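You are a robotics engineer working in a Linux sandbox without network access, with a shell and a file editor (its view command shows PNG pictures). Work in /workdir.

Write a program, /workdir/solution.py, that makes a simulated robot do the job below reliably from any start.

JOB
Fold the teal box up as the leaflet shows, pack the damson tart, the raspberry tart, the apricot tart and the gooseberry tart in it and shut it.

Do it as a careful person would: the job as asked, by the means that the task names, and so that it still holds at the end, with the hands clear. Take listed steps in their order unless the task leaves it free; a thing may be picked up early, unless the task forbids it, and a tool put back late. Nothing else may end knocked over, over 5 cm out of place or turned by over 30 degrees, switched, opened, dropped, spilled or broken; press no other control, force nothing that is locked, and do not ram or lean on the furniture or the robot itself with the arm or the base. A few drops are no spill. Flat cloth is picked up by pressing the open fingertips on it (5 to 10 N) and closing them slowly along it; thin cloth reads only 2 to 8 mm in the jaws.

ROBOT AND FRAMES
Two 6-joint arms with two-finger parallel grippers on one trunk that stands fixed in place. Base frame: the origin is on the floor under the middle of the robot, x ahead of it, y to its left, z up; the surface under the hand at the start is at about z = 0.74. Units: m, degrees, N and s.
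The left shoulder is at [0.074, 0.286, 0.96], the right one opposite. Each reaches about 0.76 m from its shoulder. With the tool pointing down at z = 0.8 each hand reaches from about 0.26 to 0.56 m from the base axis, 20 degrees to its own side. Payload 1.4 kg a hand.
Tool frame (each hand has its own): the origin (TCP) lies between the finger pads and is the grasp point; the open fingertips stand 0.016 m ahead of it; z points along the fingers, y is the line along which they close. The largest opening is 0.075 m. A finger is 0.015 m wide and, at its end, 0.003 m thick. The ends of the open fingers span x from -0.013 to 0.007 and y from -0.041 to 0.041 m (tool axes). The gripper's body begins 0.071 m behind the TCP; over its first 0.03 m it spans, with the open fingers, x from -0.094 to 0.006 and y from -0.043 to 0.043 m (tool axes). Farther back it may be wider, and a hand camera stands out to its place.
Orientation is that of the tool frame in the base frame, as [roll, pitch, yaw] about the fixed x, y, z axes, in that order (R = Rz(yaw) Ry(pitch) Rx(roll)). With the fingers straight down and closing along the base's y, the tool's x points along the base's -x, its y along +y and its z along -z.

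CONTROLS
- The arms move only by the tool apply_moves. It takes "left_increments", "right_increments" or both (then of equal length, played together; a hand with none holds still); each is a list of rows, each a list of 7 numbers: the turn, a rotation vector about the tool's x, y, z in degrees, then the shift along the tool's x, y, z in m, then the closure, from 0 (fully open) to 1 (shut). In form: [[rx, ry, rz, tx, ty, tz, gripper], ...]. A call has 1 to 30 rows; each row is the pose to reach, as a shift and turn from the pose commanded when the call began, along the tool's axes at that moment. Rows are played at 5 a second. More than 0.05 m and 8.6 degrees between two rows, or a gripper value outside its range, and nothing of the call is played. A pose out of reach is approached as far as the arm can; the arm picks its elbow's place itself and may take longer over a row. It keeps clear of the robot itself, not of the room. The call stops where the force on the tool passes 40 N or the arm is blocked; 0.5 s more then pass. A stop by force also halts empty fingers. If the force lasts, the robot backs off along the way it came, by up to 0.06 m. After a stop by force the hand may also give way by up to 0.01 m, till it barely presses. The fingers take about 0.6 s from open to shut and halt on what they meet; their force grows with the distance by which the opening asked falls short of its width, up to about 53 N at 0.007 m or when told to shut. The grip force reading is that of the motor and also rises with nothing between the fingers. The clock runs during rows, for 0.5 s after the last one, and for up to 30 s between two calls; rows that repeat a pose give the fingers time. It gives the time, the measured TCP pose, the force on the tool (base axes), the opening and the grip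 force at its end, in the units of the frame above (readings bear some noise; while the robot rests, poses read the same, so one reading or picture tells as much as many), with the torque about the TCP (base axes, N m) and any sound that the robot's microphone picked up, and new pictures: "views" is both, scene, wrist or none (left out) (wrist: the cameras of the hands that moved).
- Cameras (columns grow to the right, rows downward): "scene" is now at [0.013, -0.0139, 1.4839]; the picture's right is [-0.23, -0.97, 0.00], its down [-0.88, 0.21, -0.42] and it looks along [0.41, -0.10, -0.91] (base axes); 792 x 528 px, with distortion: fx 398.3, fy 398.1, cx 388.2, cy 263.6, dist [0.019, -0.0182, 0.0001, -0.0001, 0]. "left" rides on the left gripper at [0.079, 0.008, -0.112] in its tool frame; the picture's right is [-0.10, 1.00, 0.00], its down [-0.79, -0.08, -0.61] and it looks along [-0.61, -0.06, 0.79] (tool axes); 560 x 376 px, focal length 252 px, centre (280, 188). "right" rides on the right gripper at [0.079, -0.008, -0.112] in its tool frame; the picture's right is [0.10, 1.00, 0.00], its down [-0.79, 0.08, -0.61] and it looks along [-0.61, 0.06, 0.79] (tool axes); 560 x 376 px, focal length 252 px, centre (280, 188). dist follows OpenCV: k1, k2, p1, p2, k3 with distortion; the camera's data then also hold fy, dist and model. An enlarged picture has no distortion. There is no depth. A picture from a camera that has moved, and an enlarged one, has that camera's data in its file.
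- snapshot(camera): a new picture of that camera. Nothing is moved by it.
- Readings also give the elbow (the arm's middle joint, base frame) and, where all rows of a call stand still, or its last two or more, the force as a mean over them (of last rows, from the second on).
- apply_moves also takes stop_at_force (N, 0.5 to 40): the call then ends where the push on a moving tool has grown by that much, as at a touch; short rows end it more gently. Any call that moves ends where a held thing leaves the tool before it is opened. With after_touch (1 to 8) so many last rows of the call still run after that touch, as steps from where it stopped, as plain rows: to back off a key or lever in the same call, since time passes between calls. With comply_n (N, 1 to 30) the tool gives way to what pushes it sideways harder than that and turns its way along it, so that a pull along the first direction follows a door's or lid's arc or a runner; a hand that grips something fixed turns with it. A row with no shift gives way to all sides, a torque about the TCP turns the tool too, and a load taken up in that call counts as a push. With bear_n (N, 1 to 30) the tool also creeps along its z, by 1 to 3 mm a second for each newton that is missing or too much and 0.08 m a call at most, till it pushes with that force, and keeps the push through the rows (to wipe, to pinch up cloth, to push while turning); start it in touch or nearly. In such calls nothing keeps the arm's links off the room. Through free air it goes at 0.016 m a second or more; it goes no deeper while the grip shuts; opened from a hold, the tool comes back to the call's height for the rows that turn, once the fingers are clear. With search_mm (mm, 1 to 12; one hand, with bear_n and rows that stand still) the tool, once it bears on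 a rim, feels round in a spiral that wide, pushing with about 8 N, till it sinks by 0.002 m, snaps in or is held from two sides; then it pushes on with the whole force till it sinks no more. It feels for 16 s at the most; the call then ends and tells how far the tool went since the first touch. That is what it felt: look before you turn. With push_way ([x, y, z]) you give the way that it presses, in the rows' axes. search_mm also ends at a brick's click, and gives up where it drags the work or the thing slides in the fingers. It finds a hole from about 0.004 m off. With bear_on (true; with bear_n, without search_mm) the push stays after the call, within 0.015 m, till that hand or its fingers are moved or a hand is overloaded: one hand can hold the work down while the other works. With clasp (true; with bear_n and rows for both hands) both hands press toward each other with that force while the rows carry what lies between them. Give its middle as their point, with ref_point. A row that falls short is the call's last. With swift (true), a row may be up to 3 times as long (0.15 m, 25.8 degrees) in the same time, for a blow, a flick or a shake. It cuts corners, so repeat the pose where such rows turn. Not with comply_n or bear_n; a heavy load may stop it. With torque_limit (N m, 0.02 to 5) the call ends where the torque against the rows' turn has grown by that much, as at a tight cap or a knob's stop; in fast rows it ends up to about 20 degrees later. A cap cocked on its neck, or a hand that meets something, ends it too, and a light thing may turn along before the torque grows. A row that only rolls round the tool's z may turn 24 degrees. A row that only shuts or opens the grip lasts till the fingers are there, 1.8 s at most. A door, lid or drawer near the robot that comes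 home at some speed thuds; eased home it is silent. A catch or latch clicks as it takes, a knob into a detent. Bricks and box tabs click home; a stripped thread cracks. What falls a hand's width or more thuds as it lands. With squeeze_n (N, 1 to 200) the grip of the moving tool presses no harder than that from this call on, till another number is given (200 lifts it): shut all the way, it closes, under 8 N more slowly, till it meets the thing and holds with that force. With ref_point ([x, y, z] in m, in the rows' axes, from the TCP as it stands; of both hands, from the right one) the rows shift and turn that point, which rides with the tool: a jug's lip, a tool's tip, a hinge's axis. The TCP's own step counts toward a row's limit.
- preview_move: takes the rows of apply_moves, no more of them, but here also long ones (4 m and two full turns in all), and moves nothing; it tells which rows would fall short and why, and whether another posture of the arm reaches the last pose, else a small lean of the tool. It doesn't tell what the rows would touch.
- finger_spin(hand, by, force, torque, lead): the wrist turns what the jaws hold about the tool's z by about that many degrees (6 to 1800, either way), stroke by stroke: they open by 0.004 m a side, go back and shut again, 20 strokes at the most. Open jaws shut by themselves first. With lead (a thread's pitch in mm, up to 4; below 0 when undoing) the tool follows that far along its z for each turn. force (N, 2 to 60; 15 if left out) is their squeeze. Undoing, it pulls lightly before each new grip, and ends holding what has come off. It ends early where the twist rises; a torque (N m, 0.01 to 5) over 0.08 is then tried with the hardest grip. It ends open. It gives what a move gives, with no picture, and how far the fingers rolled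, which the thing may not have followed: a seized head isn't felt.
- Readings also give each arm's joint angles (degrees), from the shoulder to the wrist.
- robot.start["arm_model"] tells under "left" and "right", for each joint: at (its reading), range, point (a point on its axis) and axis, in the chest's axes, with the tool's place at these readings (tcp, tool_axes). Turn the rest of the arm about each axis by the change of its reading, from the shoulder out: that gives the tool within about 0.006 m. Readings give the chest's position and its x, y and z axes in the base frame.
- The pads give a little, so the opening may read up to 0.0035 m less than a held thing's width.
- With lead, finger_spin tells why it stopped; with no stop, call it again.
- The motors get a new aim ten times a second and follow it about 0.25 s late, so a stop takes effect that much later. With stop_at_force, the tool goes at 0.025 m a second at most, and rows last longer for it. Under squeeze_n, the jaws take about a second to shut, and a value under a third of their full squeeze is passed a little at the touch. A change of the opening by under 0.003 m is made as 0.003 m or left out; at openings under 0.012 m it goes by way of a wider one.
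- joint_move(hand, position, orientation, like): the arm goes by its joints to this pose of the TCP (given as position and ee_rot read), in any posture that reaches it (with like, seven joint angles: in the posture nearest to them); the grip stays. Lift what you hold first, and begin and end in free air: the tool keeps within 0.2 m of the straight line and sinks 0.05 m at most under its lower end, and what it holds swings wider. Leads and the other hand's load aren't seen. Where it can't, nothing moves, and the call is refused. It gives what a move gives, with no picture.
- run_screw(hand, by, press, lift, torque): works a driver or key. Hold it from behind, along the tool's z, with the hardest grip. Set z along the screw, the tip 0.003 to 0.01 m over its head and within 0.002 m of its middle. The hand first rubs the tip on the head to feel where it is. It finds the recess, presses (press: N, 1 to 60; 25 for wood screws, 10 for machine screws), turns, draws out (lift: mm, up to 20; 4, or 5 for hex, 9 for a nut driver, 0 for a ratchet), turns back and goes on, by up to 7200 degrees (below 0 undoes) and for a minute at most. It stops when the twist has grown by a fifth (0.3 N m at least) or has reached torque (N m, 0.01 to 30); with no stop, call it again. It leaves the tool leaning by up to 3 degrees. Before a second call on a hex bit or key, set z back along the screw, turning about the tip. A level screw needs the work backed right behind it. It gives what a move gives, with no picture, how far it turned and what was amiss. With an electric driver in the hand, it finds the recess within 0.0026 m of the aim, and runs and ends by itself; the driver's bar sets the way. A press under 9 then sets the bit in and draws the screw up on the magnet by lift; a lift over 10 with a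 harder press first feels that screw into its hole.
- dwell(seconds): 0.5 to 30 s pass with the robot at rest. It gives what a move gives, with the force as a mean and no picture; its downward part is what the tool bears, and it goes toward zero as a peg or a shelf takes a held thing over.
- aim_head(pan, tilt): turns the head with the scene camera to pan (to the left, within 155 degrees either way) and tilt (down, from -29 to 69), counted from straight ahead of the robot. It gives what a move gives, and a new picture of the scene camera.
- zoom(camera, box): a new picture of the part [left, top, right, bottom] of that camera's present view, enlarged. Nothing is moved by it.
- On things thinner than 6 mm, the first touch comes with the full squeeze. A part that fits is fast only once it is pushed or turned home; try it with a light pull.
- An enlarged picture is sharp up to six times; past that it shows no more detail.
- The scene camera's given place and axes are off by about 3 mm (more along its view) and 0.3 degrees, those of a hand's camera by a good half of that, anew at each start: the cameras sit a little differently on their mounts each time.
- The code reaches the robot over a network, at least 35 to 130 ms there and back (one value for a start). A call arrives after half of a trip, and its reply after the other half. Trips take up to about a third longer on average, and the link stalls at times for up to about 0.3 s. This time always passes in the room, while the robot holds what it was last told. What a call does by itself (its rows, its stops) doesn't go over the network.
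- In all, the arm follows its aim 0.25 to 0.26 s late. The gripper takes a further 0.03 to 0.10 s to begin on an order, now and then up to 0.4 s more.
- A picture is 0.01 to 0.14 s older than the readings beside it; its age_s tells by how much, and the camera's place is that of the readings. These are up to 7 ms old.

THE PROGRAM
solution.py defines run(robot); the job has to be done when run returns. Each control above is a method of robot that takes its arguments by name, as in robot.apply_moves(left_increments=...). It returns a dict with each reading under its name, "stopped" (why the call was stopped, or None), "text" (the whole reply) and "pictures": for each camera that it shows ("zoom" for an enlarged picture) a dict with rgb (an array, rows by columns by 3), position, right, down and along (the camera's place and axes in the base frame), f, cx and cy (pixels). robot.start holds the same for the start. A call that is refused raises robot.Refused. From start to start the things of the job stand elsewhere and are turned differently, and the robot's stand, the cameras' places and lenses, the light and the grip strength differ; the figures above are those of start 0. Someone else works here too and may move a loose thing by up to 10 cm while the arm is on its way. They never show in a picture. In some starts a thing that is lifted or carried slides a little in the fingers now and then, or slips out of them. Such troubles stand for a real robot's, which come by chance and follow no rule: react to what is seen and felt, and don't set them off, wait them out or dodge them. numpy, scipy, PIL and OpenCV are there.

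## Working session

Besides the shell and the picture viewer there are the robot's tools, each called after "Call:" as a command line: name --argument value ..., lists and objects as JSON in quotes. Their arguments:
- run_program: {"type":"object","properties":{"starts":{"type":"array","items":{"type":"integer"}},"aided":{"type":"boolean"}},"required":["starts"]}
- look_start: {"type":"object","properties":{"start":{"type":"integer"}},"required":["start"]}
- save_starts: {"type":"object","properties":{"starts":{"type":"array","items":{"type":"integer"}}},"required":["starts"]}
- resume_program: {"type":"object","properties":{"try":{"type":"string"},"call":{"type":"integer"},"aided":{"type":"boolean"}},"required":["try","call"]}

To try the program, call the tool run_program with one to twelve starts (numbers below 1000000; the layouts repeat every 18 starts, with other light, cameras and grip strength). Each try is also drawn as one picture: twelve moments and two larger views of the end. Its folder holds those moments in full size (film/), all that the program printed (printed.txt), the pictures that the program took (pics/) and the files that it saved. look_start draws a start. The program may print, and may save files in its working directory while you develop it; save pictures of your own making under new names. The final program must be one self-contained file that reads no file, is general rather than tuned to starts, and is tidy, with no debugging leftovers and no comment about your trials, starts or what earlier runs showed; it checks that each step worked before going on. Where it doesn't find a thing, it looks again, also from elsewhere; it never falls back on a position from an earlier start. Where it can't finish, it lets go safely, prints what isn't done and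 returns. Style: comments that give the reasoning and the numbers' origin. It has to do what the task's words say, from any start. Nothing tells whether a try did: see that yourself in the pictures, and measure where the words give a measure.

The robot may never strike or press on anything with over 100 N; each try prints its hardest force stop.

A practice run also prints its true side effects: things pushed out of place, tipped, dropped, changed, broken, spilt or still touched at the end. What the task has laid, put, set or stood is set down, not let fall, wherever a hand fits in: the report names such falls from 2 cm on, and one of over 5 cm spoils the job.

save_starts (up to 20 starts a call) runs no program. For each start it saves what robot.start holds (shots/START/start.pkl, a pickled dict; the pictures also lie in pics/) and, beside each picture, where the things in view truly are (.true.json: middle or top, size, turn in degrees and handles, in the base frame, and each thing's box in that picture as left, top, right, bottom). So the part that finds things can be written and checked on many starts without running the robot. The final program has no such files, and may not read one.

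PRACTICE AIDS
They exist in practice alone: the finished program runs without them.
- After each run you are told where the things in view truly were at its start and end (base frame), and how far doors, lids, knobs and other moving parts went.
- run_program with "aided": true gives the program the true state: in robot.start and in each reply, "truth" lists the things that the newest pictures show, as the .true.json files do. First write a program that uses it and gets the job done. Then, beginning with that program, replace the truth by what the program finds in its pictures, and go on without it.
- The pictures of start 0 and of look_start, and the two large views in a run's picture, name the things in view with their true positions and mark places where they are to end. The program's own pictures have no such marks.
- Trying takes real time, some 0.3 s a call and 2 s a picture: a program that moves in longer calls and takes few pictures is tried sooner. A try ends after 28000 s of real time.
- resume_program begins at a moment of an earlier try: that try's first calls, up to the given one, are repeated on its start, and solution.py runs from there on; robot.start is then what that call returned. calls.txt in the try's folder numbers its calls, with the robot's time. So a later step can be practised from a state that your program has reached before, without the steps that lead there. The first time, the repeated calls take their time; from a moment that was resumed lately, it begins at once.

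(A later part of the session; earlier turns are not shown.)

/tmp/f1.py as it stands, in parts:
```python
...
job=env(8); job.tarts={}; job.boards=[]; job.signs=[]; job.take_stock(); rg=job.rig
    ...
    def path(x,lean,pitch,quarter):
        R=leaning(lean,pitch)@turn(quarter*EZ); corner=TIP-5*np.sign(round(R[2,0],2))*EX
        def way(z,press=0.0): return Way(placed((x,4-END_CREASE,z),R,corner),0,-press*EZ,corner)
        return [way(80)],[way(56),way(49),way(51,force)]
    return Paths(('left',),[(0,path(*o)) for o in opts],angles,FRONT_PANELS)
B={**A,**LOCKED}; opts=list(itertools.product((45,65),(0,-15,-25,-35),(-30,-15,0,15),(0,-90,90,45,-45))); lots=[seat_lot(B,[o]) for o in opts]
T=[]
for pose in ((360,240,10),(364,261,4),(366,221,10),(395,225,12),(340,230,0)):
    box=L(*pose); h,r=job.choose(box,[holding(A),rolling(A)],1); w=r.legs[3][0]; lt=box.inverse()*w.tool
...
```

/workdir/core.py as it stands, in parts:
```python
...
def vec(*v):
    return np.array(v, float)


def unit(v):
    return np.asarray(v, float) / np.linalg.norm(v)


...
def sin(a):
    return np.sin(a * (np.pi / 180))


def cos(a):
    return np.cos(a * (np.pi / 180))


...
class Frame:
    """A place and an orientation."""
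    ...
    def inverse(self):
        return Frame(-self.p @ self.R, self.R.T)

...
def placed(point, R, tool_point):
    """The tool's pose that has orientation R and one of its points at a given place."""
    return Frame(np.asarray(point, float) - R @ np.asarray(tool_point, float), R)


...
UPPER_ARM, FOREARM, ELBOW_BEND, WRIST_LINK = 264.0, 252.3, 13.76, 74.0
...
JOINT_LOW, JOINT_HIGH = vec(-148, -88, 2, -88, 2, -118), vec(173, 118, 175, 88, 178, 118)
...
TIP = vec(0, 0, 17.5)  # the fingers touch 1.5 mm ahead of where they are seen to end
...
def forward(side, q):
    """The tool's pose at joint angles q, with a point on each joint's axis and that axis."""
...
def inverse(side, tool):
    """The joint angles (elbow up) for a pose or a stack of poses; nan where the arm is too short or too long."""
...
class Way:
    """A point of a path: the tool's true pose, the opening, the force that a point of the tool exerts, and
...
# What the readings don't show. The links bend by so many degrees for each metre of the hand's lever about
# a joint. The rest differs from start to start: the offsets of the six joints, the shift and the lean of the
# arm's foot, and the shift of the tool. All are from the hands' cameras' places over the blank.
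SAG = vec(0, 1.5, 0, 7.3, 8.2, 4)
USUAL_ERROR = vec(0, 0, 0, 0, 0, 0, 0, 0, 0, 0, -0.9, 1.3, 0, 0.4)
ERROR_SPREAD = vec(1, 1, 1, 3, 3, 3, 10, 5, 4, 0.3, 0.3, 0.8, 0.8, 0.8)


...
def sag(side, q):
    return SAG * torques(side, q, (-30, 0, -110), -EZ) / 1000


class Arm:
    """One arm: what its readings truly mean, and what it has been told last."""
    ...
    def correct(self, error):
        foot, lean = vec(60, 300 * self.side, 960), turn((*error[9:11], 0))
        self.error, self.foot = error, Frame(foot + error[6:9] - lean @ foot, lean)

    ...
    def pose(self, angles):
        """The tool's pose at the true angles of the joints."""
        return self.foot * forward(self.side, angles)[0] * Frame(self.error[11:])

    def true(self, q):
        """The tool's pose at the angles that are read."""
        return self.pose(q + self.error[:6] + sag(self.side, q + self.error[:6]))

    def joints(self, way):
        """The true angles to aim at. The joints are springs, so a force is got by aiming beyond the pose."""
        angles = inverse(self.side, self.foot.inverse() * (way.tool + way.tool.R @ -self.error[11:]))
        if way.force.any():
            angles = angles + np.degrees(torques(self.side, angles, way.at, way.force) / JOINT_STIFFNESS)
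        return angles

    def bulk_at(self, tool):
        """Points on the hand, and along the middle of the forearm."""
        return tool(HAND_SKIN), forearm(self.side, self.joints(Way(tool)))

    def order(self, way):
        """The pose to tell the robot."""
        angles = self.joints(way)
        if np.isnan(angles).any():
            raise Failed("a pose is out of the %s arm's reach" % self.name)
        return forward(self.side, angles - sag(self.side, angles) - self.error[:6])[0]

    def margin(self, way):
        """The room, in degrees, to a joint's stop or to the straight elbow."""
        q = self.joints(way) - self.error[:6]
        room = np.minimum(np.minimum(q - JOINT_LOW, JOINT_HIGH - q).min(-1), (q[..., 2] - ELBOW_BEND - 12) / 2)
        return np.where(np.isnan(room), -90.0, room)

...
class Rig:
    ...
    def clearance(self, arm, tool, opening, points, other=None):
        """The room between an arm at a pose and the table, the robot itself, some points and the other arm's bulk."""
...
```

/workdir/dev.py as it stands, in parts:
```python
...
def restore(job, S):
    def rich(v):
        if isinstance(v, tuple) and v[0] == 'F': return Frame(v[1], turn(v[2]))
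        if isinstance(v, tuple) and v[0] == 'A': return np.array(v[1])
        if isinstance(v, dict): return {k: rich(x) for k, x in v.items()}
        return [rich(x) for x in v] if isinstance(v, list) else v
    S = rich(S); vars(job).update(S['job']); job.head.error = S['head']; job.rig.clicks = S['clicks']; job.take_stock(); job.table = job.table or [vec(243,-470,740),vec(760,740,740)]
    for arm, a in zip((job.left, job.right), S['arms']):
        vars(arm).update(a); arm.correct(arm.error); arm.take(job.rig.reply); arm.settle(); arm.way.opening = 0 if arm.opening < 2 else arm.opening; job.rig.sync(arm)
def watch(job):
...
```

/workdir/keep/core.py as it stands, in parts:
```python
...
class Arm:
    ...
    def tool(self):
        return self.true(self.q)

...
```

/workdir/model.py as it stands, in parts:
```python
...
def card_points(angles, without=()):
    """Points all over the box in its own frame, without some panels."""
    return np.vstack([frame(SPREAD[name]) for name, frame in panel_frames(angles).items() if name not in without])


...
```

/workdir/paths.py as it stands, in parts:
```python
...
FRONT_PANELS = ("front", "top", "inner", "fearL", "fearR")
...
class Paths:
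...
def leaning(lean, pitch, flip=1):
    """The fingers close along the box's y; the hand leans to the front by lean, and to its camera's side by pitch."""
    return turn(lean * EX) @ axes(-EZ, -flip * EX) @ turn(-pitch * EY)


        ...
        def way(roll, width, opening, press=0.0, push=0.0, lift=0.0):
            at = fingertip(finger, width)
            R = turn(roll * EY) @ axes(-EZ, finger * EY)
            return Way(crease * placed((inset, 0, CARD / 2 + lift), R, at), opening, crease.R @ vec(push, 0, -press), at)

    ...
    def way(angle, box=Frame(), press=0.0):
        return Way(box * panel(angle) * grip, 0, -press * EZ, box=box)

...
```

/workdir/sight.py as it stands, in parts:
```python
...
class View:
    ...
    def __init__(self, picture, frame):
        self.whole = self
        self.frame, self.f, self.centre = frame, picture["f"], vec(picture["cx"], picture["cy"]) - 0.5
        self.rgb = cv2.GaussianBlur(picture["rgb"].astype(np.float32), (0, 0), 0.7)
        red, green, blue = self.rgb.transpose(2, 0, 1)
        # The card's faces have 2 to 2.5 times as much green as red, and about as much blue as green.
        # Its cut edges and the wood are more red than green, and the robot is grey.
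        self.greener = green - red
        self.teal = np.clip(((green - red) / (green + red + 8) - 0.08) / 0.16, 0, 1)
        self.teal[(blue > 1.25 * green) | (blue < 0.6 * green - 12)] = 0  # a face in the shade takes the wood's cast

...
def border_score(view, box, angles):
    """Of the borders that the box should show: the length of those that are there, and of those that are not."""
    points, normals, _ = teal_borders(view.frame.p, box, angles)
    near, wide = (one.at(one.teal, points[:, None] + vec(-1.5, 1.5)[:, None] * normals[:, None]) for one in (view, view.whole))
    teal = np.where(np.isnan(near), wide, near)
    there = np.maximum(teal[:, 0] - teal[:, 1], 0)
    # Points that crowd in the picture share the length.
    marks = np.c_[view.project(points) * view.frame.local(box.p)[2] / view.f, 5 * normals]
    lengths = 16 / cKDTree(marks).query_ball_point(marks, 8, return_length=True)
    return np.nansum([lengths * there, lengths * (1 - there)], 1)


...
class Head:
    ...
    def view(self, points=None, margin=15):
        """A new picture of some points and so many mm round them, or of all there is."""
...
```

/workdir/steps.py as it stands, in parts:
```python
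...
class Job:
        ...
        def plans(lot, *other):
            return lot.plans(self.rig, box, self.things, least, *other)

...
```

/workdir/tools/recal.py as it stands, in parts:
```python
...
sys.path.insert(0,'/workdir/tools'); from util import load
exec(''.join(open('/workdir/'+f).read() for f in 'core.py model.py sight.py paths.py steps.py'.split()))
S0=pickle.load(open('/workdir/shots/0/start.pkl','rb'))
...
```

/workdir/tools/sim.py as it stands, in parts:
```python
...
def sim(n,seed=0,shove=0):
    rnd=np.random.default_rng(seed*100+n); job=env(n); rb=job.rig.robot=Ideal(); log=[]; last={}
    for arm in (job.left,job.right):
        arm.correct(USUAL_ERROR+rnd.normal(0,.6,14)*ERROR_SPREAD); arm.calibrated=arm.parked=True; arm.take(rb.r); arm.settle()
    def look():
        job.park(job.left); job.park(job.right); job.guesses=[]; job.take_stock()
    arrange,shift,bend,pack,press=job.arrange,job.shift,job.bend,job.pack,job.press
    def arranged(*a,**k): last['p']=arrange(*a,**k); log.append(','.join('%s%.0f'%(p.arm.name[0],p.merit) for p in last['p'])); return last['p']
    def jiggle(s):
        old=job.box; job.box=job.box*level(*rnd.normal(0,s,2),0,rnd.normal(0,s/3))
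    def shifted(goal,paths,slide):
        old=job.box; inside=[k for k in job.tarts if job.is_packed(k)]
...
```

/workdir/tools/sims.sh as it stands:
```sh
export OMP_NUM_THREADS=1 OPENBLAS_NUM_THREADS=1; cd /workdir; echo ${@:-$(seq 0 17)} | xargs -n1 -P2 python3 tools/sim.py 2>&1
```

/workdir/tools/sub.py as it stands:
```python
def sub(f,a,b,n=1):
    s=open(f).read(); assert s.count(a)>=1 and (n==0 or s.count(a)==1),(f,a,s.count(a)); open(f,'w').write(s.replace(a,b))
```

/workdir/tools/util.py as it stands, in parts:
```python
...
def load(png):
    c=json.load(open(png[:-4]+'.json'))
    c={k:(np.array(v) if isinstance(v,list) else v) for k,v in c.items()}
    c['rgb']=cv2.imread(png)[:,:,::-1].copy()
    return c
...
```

```bash
cd /workdir; export OMP_NUM_THREADS=1 OPENBLAS_NUM_THREADS=1; python3 - <<'E'
s=open('/tmp/f1.py').read()
s=s.replace("opts=list(itertools.product((45,65),(0,-15,-25,-35),(-30,-15,0,15),(0,-90,90,45,-45)))","opts=list(itertools.product((68,),(-15,-25,-35,-45),(-30,-20,-10,0,15),(0,-90,90,45,-45,135,-135)))")
s=s[:s.index("for pose in")]+'''
for x in (0,-20,-45):
  T=[]
  for pose,pitch in (((360,240,10),35),((364,261,4),42),((366,221,10),25),((395,225,12),35),((340,230,0),25)):
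    box=L(*pose); t=box*placed((x,-82,6+6*sin(pitch)),leaning(0,pitch),TIP); other=rg.right.bulk_at(t); print('%.0f/%.0f'%(rg.right.margin(Way(t)),rg.clearance(rg.right,t,10,box(card_points(B,FRONT_PANELS+('base',))))),end=' ')
    T.append([(p.merit if (p:=next(l.plans(rg,box,job.things,-20,other),None)) else -20) for l in lots])
  T=np.array(T); print('x',x)
  for i in np.argsort(-T.min(0)-T.mean(0)/10)[:6]: print('  ',opts[i],T[:,i].round())
'''
open('/tmp/f1.py','w').write(s)
E
(ulimit -v 3000000; timeout 450 python3 /tmp/f1.py)
```

```text
20/27 18/16 16/33 20/30 17/8 x 0
   (68, -45, -20, 0) [8. 4. 8. 8. 8.]
   (68, -35, -20, 0) [8. 6. 4. 6. 4.]
   (68, -45, -10, 0) [8. 8. 3. 8. 3.]
   (68, -45, -20, -45) [8. 7. 1. 8. 1.]
   (68, -35, -20, 45) [ 8.  6. -0.  4. -0.]
   (68, -45, 0, 0) [ 7.  7. -2.  7. -2.]
23/8 20/-4 20/28 23/20 19/-12 x -20
   (68, -45, -10, 0) [8. 8. 8. 8. 8.]
   (68, -25, -20, -45) [8. 8. 7. 8. 7.]
   (68, -45, 0, 0) [7. 7. 8. 7. 8.]
   (68, -45, -20, -45) [8. 7. 8. 8. 8.]
   (68, -35, -20, 0) [8. 6. 7. 6. 7.]
   (68, -35, -20, -45) [8. 8. 5. 8. 5.]
26/-17 22/-29 23/3 27/2 21/-33 x -45
   (68, -15, -10, -90) [8. 8. 8. 8. 8.]
   (68, -15, -20, -90) [8. 8. 8. 8. 8.]
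   (68, -15, -10, 45) [8. 8. 8. 8. 8.]
   (68, -15, -10, 90) [8. 8. 8. 8. 8.]
   (68, -25, -10, 90) [8. 8. 8. 8. 8.]
   (68, -25, -10, -90) [8. 8. 8. 8. 8.]
```

```bash
cd /workdir
python3 - <<'E'
import sys; sys.path.insert(0,'tools')
from sub import sub
sub('core.py','''# a joint. The rest differs from start to start: the offsets of the six joints, the shift and the lean of the
# arm's foot, and the shift of the tool. All are from the hands' cameras' places over the blank.
SAG = vec(0, 1.5, 0, 7.3, 8.2, 4)
USUAL_ERROR = vec(0, 0, 0, 0, 0, 0, 0, 0, 0, 0, -0.9, 1.3, 0, 0.4)
ERROR_SPREAD = vec(1, 1, 1, 3, 3, 3, 10, 5, 4, 0.3, 0.3, 0.8, 0.8, 0.8)
''','''# a joint, and the tool sits a little off. The rest has to be learnt each time: the offsets of the six joints,
# and the shift and the lean of the arm's foot. All are from the hands' cameras' places over the blank.
SAG, TOOL_SHIFT = vec(0, 1.5, 0, 7.3, 8.2, 4), vec(1.3, 0, 0.5)
USUAL_ERROR = vec(0, 0, 0, 0, 0, 0, 0, 0, 0, 0, -0.9)
ERROR_SPREAD = vec(1, 1, 1, 4, 3, 3, 15, 5, 4, 0.3, 0.3)
''')
sub('core.py',"* Frame(self.error[11:])","* Frame(TOOL_SHIFT)")
sub('core.py',"way.tool.R @ -self.error[11:]","way.tool.R @ -TOOL_SHIFT")
sub('core.py','''    def true(self, q):
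        """The tool's pose at the angles that are read."""
        return self.pose(q + self.error[:6] + sag(self.side, q + self.error[:6]))
''','''    def shortfall(self, angles):
        """The part of the foot's shift that a stretched arm doesn't show: all that takes over 10 degrees of the elbow."""
        shift, (_, shoulder, _, wrist, *_) = self.error[6:9], forward(self.side, angles)[1]
        bends = np.maximum(angles[2] - ELBOW_BEND - vec(0, 10.3), 0)
        span, farthest = np.sqrt(UPPER_ARM ** 2 + FOREARM ** 2 + 2 * UPPER_ARM * FOREARM * cos(bends))
        outward = shift @ unit(wrist - shoulder)
        return shift * (1 - (farthest - span) / outward if span + outward > farthest else 0)

    def true(self, q):
        """The tool's pose at the angles that are read."""
        angles = q + self.error[:6] + sag(self.side, q + self.error[:6])
        return self.pose(angles) + -self.shortfall(angles)
''')
sub('core.py','''        angles = self.joints(way)
        if np.isnan(angles).any():
''','''        angles = self.joints(way)
        for _ in range(3 if self.shortfall(angles).any() else 0):
            angles = self.joints(Way(way.tool + self.shortfall(angles), None, way.force, way.at))
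        if np.isnan(angles).any():
''')
sub('core.py','''        room = np.minimum(np.minimum(q - JOINT_LOW, JOINT_HIGH - q).min(-1), (q[..., 2] - ELBOW_BEND - 12) / 2)
''','''        elbow = np.minimum(q[..., 2], inverse(self.side, way.tool)[..., 2] + 10.3)  # see shortfall
        room = np.minimum(np.minimum(q - JOINT_LOW, JOINT_HIGH - q).min(-1), (elbow - ELBOW_BEND - 12) / 2)
''')
sub('sight.py',"        self.whole = self\n","        self.whole = None\n")
sub('sight.py',"(view, view.whole))","(view, view.whole or view))")
sub('dev.py',"arm.correct(arm.error)","arm.correct(arm.error[:11])")
sub('tools/sim.py',"rnd.normal(0,.6,14)","rnd.normal(0,.6,11)")
E
export OMP_NUM_THREADS=1 OPENBLAS_NUM_THREADS=1; mkdir -p /tmp/sg2; ulimit -v 1700000; ls -d runs/088_* runs/089_* runs/108_start114 | xargs -P2 -I{} sh -c 'timeout 60 python3 tools/recal.py /tmp/sg2/$(basename {}).pkl {} 2>&1 | tail -2'; python3 - <<'E'
import glob,pickle,numpy as np
np.set_printoptions(precision=1,suppress=True,linewidth=200); D={}
for f in glob.glob('/tmp/sg2/*.pkl'): D.update(pickle.load(open(f,'rb')))
print([d['n'] for d in D.values()])
for k in D:
    if k[1]=='left' and int(k[0].split('start')[1])%18 in (6,16): print(k,D[k]['error'])
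pickle.dump({(int(k[0].split('start')[1])%18,k[1]):d['error'] for k,d in D.items()},open('/workdir/tools/errors.pkl','wb'))
print(sorted({int(k[0].split('start')[1])%18 for k in D}))
E
```

```text
[12, 12, 12, 12, 12, 12, 12, 12, 12, 12, 12, 12, 12, 12, 11, 12, 12, 12, 11, 12, 12, 12, 12, 12, 12, 12, 12, 12, 12, 12, 12, 12, 12, 12, 12, 12, 12, 12, 12, 12, 11, 12, 11, 12, 12, 12, 12, 12, 12, 12]
('089_start114', 'left') [-0.  -0.   1.2  6.   0.7 -0.1 33.1 -7.4 -3.7 -0.2 -0.7]
('088_start96', 'left') [-0.5 -0.3  1.1  6.   0.6 -0.2 31.4 -2.4 -1.9 -0.1 -0.5]
('089_start106', 'left') [ 0.9 -0.1  0.3  5.4  1.4 -2.4 23.8 -2.3 -7.3  0.3 -0.9]
('108_start114', 'left') [ 0.  -0.   1.1  6.   0.7 -0.  33.1 -7.1 -3.7 -0.2 -0.7]
[0, 1, 2, 3, 4, 5, 6, 7, 8, 9, 10, 11, 12, 13, 14, 15, 16, 17]
```

```bash
cd /workdir && ls && wc -l *.py && cat core.py
```

```text
collect.py
core.py
dev.py
exp.py
exp0.py
exp_lift.py
exp_pinch.py
grip_exp.py
keep
lib0.py
lib1.py
lift_exp.py
log.pkl
main.py
model.py
paths.py
pics
runs
shots
sight.py
solution.py
start0
steps.py
tools
vis.py
    24 collect.py
   464 core.py
   120 dev.py
    11 exp.py
    15 exp0.py
    16 exp_lift.py
    38 exp_pinch.py
    16 grip_exp.py
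    84 lib0.py
    71 lib1.py
    28 lift_exp.py
    16 main.py
   113 model.py
   458 paths.py
   447 sight.py
  2154 solution.py
   551 steps.py
    50 vis.py
  4676 total
"""Fold the teal box as its leaflet shows, pack the four tarts in it and shut it.

The box is modelled as panels on creases, and that model is fitted to the head's pictures after every
act: it tells where the box lies and whether the act worked. Each arm first learns its own errors from
its camera's views of the flat blank. The hands' paths are laid out in the box's frame, several for each
act; the one with the most room is taken, and the box is slid to a better place where none has enough.
"""

import contextlib
import functools
import itertools
import re

import cv2
import numpy as np
from scipy.optimize import least_squares
from scipy.spatial import cKDTree
from scipy.spatial.distance import cdist
from scipy.spatial.transform import Rotation

# Lengths are in mm, angles in degrees and forces in N, except at the robot's interface.
EX, EY, EZ = np.eye(3)
TABLE = 740.0


class Failed(Exception):
    """A step that could not be brought off."""


def vec(*v):
    return np.array(v, float)


def unit(v):
    return np.asarray(v, float) / np.linalg.norm(v)


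def cross(a, b):
    return vec(a[1] * b[2] - a[2] * b[1], a[2] * b[0] - a[0] * b[2], a[0] * b[1] - a[1] * b[0])


def sin(a):
    return np.sin(a * (np.pi / 180))


def cos(a):
    return np.cos(a * (np.pi / 180))


def atan2(y, x):
    return np.degrees(np.arctan2(y, x))


def turn(rotvec):
    return cv2.Rodrigues(np.radians(np.asarray(rotvec, float)))[0]


def rotvec(R):
    return np.degrees(Rotation.from_matrix(R).as_rotvec())


def axes(z, x):
    """The orientation whose z is as given and whose x is as near to the given one as can be."""
    z = unit(z)
    x = unit(np.asarray(x, float) - z * np.dot(x, z))
    return np.stack([x, cross(z, x), z], 1)


class Frame:
    """A place and an orientation."""

    def __init__(self, p=(0, 0, 0), R=np.eye(3)):
        self.p, self.R = np.array(p, float), R

    def __call__(self, points):
        return np.asarray(points, float) @ self.R.T + self.p

    def __mul__(self, other):
        return Frame(self(other.p), self.R @ other.R)

    def __add__(self, shift):
        return Frame(self.p + shift, self.R)

    def local(self, points):
        return (np.asarray(points, float) - self.p) @ self.R

    def inverse(self):
        return Frame(-self.p @ self.R, self.R.T)

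    def toward(self, other, t):
        return Frame(self.p + t * (other.p - self.p), self.R @ turn(t * rotvec(self.R.T @ other.R)))

    @property
    def yaw(self):
        return atan2(self.R[1, 0], self.R[0, 0])


def level(x, y, z, yaw):
    return Frame((x, y, z), turn(yaw * EZ))


def placed(point, R, tool_point):
    """The tool's pose that has orientation R and one of its points at a given place."""
    return Frame(np.asarray(point, float) - R @ np.asarray(tool_point, float), R)


# ---------------------------------------------------------------- arms

# Link lengths and joint ranges follow from robot.start["arm_model"]. The joints are base yaw,
# shoulder, elbow, wrist pitch, wrist yaw and roll.
UPPER_ARM, FOREARM, ELBOW_BEND, WRIST_LINK = 264.0, 252.3, 13.76, 74.0
WRIST_TO_TCP = vec(44.0, 0, 166.3)
JOINT_LOW, JOINT_HIGH = vec(-148, -88, 2, -88, 2, -118), vec(173, 118, 175, 88, 178, 118)
# N mm a radian, from how far each joint gives under a known push, the links' own flex included.
JOINT_STIFFNESS = vec(160, 250, 250, 21.5, 11.7, 10.8) * 1000
FULL_OPENING = 75.0
TIP = vec(0, 0, 17.5)  # the fingers touch 1.5 mm ahead of where they are seen to end


def fingertip(side, opening):
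    """The middle of one finger's end, on the pad's side, in tool axes."""
    return TIP + EY * side * opening / 2


def lowest_corner(pitch):
    """Where the shut fingers touch a level face, with the hand leaning to its camera's side by pitch."""
    return TIP + 5 * np.sign(pitch) * EX


def forward(side, q):
    """The tool's pose at joint angles q, with a point on each joint's axis and that axis."""
    out = vec(cos(-side * q[0]), sin(-side * q[0]), 0)
    across = cross(EZ, out)

    def rising(angle):
        return cos(angle) * out + sin(angle) * EZ

    foot = vec(60, 300 * side, 960)
    shoulder = foot + 20 * out
    elbow = shoulder + UPPER_ARM * rising(90 - q[1])
    pitch = elbow + FOREARM * rising(90 - q[1] - q[2] + ELBOW_BEND)
    link = rising(90 - q[1] - q[2] - q[3])
    wrist = pitch + WRIST_LINK * link
    z = link * cos(q[4] - 90) + across * side * sin(q[4] - 90)
    x = rising(-q[1] - q[2] - q[3])
    x = x * cos(q[5]) - side * cross(z, x) * sin(q[5])
    R = np.stack([x, cross(z, x), z], 1)
    return (Frame(wrist + R @ WRIST_TO_TCP, R), np.array([foot, shoulder, elbow, pitch, wrist, wrist]),
            np.array([-side * EZ, across, across, across, side * cross(link, across), -side * z]))


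def inverse(side, tool):
    """The joint angles (elbow up) for a pose or a stack of poses; nan where the arm is too short or too long."""
    wrist = tool.p - tool.R @ WRIST_TO_TCP - vec(60, 300 * side, 960)
    yaw = atan2(wrist[..., 1], wrist[..., 0])

    def out(v):
        return cos(yaw) * v[..., 0] + sin(yaw) * v[..., 1]

    x, y, z = (tool.R[..., i] for i in range(3))
    dip = atan2(-z[..., 2], out(z))
    r, h = out(wrist) - WRIST_LINK * cos(dip) - 20, wrist[..., 2] + WRIST_LINK * sin(dip)
    span = np.hypot(r, h)
    span = np.where((span > 50) & (span < UPPER_ARM + FOREARM - 2), span, np.nan)
    upper = atan2(h, r) + np.degrees(np.arccos((UPPER_ARM ** 2 + span ** 2 - FOREARM ** 2) / (2 * UPPER_ARM * span)))
    fore = atan2(h - UPPER_ARM * sin(upper), r - UPPER_ARM * cos(upper))
    aside = np.degrees(np.arcsin(np.clip(cos(yaw) * z[..., 1] - sin(yaw) * z[..., 0], -1, 1)))
    roll = atan2(sin(dip) * out(y) + cos(dip) * y[..., 2], -sin(dip) * out(x) - cos(dip) * x[..., 2])
    return np.stack([-side * yaw, 90 - upper, upper - fore + ELBOW_BEND, dip + fore - ELBOW_BEND,
                     90 + side * aside, -side * roll], -1)


def hand_gap(points, opening):
    """How far points, in tool axes, are from the hand; below zero within it."""
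    x, y, z = points[:, 0], np.abs(points[:, 1]), points[:, 2]
    thick = np.interp(z, (-50, -12, 16), (23, 6.8, 2.2))
    flare = np.interp(z, (-54, -42, -26, 16), (-97, -60, -42, -5.5))
    finger = np.max([z - 16, -58 - z, x - 6, 0.73 * (flare - x), opening / 2 - y, y - opening / 2 - thick], 0)
    body = np.max([z + 56, -210 - z, x - 8, -97 - x, y - 45], 0)
    camera = np.max([z + 103, -140 - z, x - 104, -x, y - 22], 0)
    return np.minimum(np.minimum(finger, body), camera)


def hand_outline(opening):
    """The hand's corners in tool axes, apart from the fingers' ends."""
    fingers = [(x, s * (opening / 2 + thick), z) for s in (1, -1)
               for x, z, thick in ((6, -12, 7), (-30, -12, 7), (6, -50, 23), (-60, -42, 20))]
    body = [(x, s * 45, z) for s in (1, -1) for x, z in ((8, -58), (-97, -54), (8, -200), (-97, -200))]
    camera = [(104, s * 22, z) for s in (1, -1) for z in (-103, -137)]
    return np.array(fingers + body + camera, float)


def hand_skin():
    grid = np.mgrid[-95:104:16.5, -42:43:14, -205:17:17].reshape(3, -1).T
    gap = hand_gap(grid, 0)
    return grid[(gap < 2) & (gap > -14)]


HAND_SKIN, FOREARM_RADIUS = hand_skin(), 40.0


def forearm(side, q):
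    """Points along the middle of the forearm and the wrist."""
    joints = forward(side, q)[1]
    return np.vstack([np.linspace(joints[2], joints[3], 7), joints[4]])


def body_gap(points):
    """How far points are from the room that the robot keeps free round its stand and its shoulders."""
    x, y, z = points[:, 0], np.abs(points[:, 1]), points[:, 2]
    return min(np.max([x - 172, y - 440, z - 878], 0).min(), np.max([x - 128, y - 345, z - 985], 0).min())


class Way:
    """A point of a path: the tool's true pose, the opening, the force that a point of the tool exerts, and
    where the box has been taken by then."""

    def __init__(self, tool, opening=None, force=(0, 0, 0), at=TIP, box=Frame()):
        self.tool, self.opening, self.box = tool, opening, box
        self.force, self.at = np.array(force, float), np.array(at, float)

    def on(self, box):
        """From the box's frame to the robot's."""
        return Way(box * self.tool, self.opening, box.R @ self.force, self.at, box * self.box)

    def toward(self, other, t):
        return Way(self.tool.toward(other.tool, t), self.opening + t * (other.opening - self.opening),
                   self.force + t * (other.force - self.force), self.at + t * (other.at - self.at))


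def thinned(ways):
    """A path without the points that all but repeat the one before."""
    kept = ways[-1:]
    for way in ways[-2::-1]:
        change = way.tool.inverse() * kept[0].tool
        if np.linalg.norm(change.p) > 8 or np.linalg.norm(rotvec(change.R)) > 2:
            kept.insert(0, way)
    return kept


# What the readings don't show. The links bend by so many degrees for each metre of the hand's lever about
# a joint, and the tool sits a little off. The rest has to be learnt each time: the offsets of the six joints,
# and the shift and the lean of the arm's foot. All are from the hands' cameras' places over the blank.
SAG, TOOL_SHIFT = vec(0, 1.5, 0, 7.3, 8.2, 4), vec(1.3, 0, 0.5)
USUAL_ERROR = vec(0, 0, 0, 0, 0, 0, 0, 0, 0, 0, -0.9)
ERROR_SPREAD = vec(1, 1, 1, 4, 3, 3, 15, 5, 4, 0.3, 0.3)


def torques(side, q, point, force):
    """What a force at a point of the tool takes from each joint."""
    tool, points, directions = forward(side, q)
    return (directions * np.cross(tool(point) - points, force)).sum(1)


def sag(side, q):
    return SAG * torques(side, q, (-30, 0, -110), -EZ) / 1000


class Arm:
    """One arm: what its readings truly mean, and what it has been told last."""

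    def __init__(self, name, reply):
        self.name, self.side = name, 1 if name == "left" else -1
        self.mount, self.calibrated, self.parked = None, False, False
        self.correct(USUAL_ERROR)
        self.take(reply)
        self.way = Way(self.tool, self.opening)
        self.settle()

    def correct(self, error):
        foot, lean = vec(60, 300 * self.side, 960), turn((*error[9:11], 0))
        self.error, self.foot = error, Frame(foot + error[6:9] - lean @ foot, lean)

    def take(self, reply):
        turned = Rotation.from_euler("xyz", reply[self.name + "_ee_rot"], degrees=True).as_matrix()
        self.read = Frame(vec(*reply[self.name + "_position"]) * 1000, turned)
        self.q = np.delete(vec(*reply[self.name + "_joint angles"]), 2)
        fine = inverse(self.side, self.read)  # the pose is given more finely than the angles
        if np.abs(fine - self.q).max() < 3:
            self.q = fine
        self.tool = self.true(self.q)
        self.bulk = self.tool(HAND_SKIN), forearm(self.side, self.q + self.error[:6])
        self.opening = reply[self.name + "_opening"] * 1000
        self.grip = reply[self.name + "_gripper_force"]
        self.force = vec(*reply[self.name + "_force"])

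    def settle(self):
        """Go on from where the arm stands, as the robot does after a stop."""
        self.told, self.way = self.read, Way(self.tool, self.way.opening)

    def pose(self, angles):
        """The tool's pose at the true angles of the joints."""
        return self.foot * forward(self.side, angles)[0] * Frame(TOOL_SHIFT)

    def shortfall(self, angles):
        """The part of the foot's shift that a stretched arm doesn't show: all that takes over 10 degrees of the elbow."""
        shift, (_, shoulder, _, wrist, *_) = self.error[6:9], forward(self.side, angles)[1]
        bends = np.maximum(angles[2] - ELBOW_BEND - vec(0, 10.3), 0)
        span, farthest = np.sqrt(UPPER_ARM ** 2 + FOREARM ** 2 + 2 * UPPER_ARM * FOREARM * cos(bends))
        outward = shift @ unit(wrist - shoulder)
        return shift * (1 - (farthest - span) / outward if span + outward > farthest else 0)

    def true(self, q):
        """The tool's pose at the angles that are read."""
        angles = q + self.error[:6] + sag(self.side, q + self.error[:6])
        return self.pose(angles) + -self.shortfall(angles)

    def joints(self, way):
        """The true angles to aim at. The joints are springs, so a force is got by aiming beyond the pose."""
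        angles = inverse(self.side, self.foot.inverse() * (way.tool + way.tool.R @ -TOOL_SHIFT))
        if way.force.any():
            angles = angles + np.degrees(torques(self.side, angles, way.at, way.force) / JOINT_STIFFNESS)
        return angles

    def bulk_at(self, tool):
        """Points on the hand, and along the middle of the forearm."""
        return tool(HAND_SKIN), forearm(self.side, self.joints(Way(tool)))

    def order(self, way):
        """The pose to tell the robot."""
        angles = self.joints(way)
        for _ in range(3 if self.shortfall(angles).any() else 0):
            angles = self.joints(Way(way.tool + self.shortfall(angles), None, way.force, way.at))
        if np.isnan(angles).any():
            raise Failed("a pose is out of the %s arm's reach" % self.name)
        return forward(self.side, angles - sag(self.side, angles) - self.error[:6])[0]

    def margin(self, way):
        """The room, in degrees, to a joint's stop or to the straight elbow."""
        q = self.joints(way) - self.error[:6]
        elbow = np.minimum(q[..., 2], inverse(self.side, way.tool)[..., 2] + 10.3)  # see shortfall
        room = np.minimum(np.minimum(q - JOINT_LOW, JOINT_HIGH - q).min(-1), (elbow - ELBOW_BEND - 12) / 2)
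        return np.where(np.isnan(room), -90.0, room)

    def rows(self, ways, step):
        """The path cut into rows of at most step mm; a repeated way is a row that stands still."""
        rows, last = [], self.way
        for way in ways:
            way = Way(way.tool, last.opening if way.opening is None else way.opening, way.force, way.at)
            a, b = self.order(last), self.order(way)
            # Three mm count as a degree; the robot takes 8.6 degrees a row at the most.
            count = max(np.linalg.norm(b.p - a.p) / step, np.linalg.norm(rotvec(a.R.T @ b.R)) / min(7, step / 3), 1)
            count = int(np.ceil(count - 1e-6))
            rows += [last.toward(way, (i + 1) / count) for i in range(count)]
            last = way
        return rows

    def tell(self, ways):
        """One row for each way, as the robot takes them."""
        start, rows = self.told.inverse(), []
        for self.way, self.told in [(way, self.order(way)) for way in ways]:
            change, closure = start * self.told, np.clip(1 - self.way.opening / FULL_OPENING, 0, 1)
            rows.append([float(v) for v in (*rotvec(change.R), *change.p / 1000, closure)])
        return {self.name + "_increments": rows}


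class Rig:
    """The robot, moved along paths of true poses."""

    def __init__(self, robot):
        self.robot, self.reply = robot, robot.start
        self.left, self.right = Arm("left", robot.start), Arm("right", robot.start)
        self.clicks = 0

    def take(self, reply):
        self.reply = reply
        self.left.take(reply)
        self.right.take(reply)
        self.clicks += reply["text"].lower().count("click")

    def move(self, arm, ways, step=25, holding=False, **options):
        """Play a path at step mm a row (a fifth of a second). Tells why it stopped, if it met something."""
        rows = arm.rows(ways, step)
        while rows:
            self.take(self.robot.apply_moves(**arm.tell(rows[:30]), views="none", **options))
            stop, played = self.reply["stopped"], 30
            if stop:
                played = int(row[1]) if (row := re.search(r"row (\d+)", stop)) else 1
                arm.way = rows[:played][-1]
                arm.settle()
                if "left the tool" not in stop:
                    return stop
                if holding:  # else it was only card that sprang off the fingers, and the path goes on
                    raise Failed("the %s hand lost its hold" % arm.name)
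            rows = rows[played:]
        return None

    def together(self, left, right):
        """Play two paths at once, a way of each to a row."""
        self.take(self.robot.apply_moves(**self.left.tell(left), **self.right.tell(right), views="none"))
        if self.reply["stopped"]:
            self.left.settle()
            self.right.settle()
            raise Failed("the hands met something")

    def sync(self, arm):
        """Rows count from the pose that the robot was told last; only a move by the joints names it outright."""
        told = arm.order(arm.way)
        angles = Rotation.from_matrix(told.R).as_euler("xyz", degrees=True)
        self.take(self.robot.joint_move(hand=arm.name, position=(told.p / 1000).tolist(), orientation=angles.tolist(),
                                        like=np.insert(arm.q, 2, 0).tolist()))
        arm.told = told

    def zoom(self, camera, low, high):
        return self.robot.zoom(camera=camera, box=[int(round(v)) for v in (*low, *high)])["pictures"]["zoom"]

    def wait(self, seconds):
        self.take(self.robot.dwell(seconds=seconds))

    def jaws(self, arm, opening, rows=3, **options):
        way = Way(arm.way.tool, opening, arm.way.force, arm.way.at)
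        return self.move(arm, [way] * rows, **options)

    def clearance(self, arm, tool, opening, points, other=None):
        """The room between an arm at a pose and the table, the robot itself, some points and the other arm's bulk."""
        skin, limb = other or (self.right if arm is self.left else self.left).bulk
        mine = forearm(arm.side, arm.joints(Way(tool)))
        corners = tool(hand_outline(opening))
        room = min(corners[:, 2].min() - TABLE, body_gap(corners), body_gap(mine) - FOREARM_RADIUS + 10)
        for things, radius in ((points, 0), (skin, 12), (limb, FOREARM_RADIUS)):
            if len(things):
                room = min(room, hand_gap(tool.local(things), opening).min() - radius,
                           cdist(mine, things).min() - radius - FOREARM_RADIUS)
        return room

    def travel(self, arm, tool, opening, points):
        """Up, across by the joints and down to a pose, just so high that the table and the points are missed."""
        def raised(pose, height):
            """Straight up as far as the wrist allows, and the rest with the shoulder."""
            for rise in np.arange(height, -1, -10):
                if rise < 10 or arm.margin(Way(pose + rise * EZ)) > 2:
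                    q = arm.joints(Way(pose + rise * EZ))
                    return [arm.joints(Way(pose)), q, q - vec(0, (height - rise) / 5, 0, 0, 0, 0)]

        def line(a, b):
            count = int(np.abs((b - a) * vec(1.5, 1.5, 1.5, 1, 1, 1)).max() / 4) + 1
            return [arm.pose(a + t * (b - a)) for t in np.arange(1, count + 1) / count]

        def room(poses, openings):
            return min(self.clearance(arm, pose, wide, points) for pose in poses for wide in openings)

        start, before = arm.way.tool, arm.way.opening
        if np.isnan(arm.joints(Way(start)) + arm.joints(Way(tool))).any():
            raise Failed("a pose is out of the %s arm's reach" % arm.name)
        paths = []
        for height in (40, 70, 100, 140, 180, 230, 280, 340):
            up, down = (raised(pose, max(TABLE + height - pose(TIP)[2], 0)) for pose in (start, tool))
            rising, across = line(*up[:2]) + line(*up[1:]), line(up[2], down[2])
            sinking = line(down[2], down[1]) + line(down[1], down[0])
            # The ends may be as close to things as they have to be; between them the hand keeps 20 mm off.
            spare = min(room(rising, [before]) - min(room([start], [before]) - 2, 8),
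                        room(sinking, [opening]) - min(room([tool], [opening]) - 2, 8),
                        room(across, [FULL_OPENING]) - 20, min(pose(TIP)[2] for pose in across) - TABLE - 35)
            paths.append((spare, [Way(pose, before) for pose in rising] + [Way(pose, opening) for pose in across + sinking]))
            if spare >= 0:
                break
        spare, ways = max(paths, key=lambda path: path[0])
        if spare < -12:
            raise Failed("the %s arm finds no free way" % arm.name)
        if self.move(arm, thinned(ways), step=40):
            raise Failed("the %s arm met something on its way" % arm.name)
        astray = arm.told.inverse() * arm.read
        if np.linalg.norm(astray.p) > 8 or np.linalg.norm(rotvec(astray.R)) > 3:
            self.sync(arm)
```

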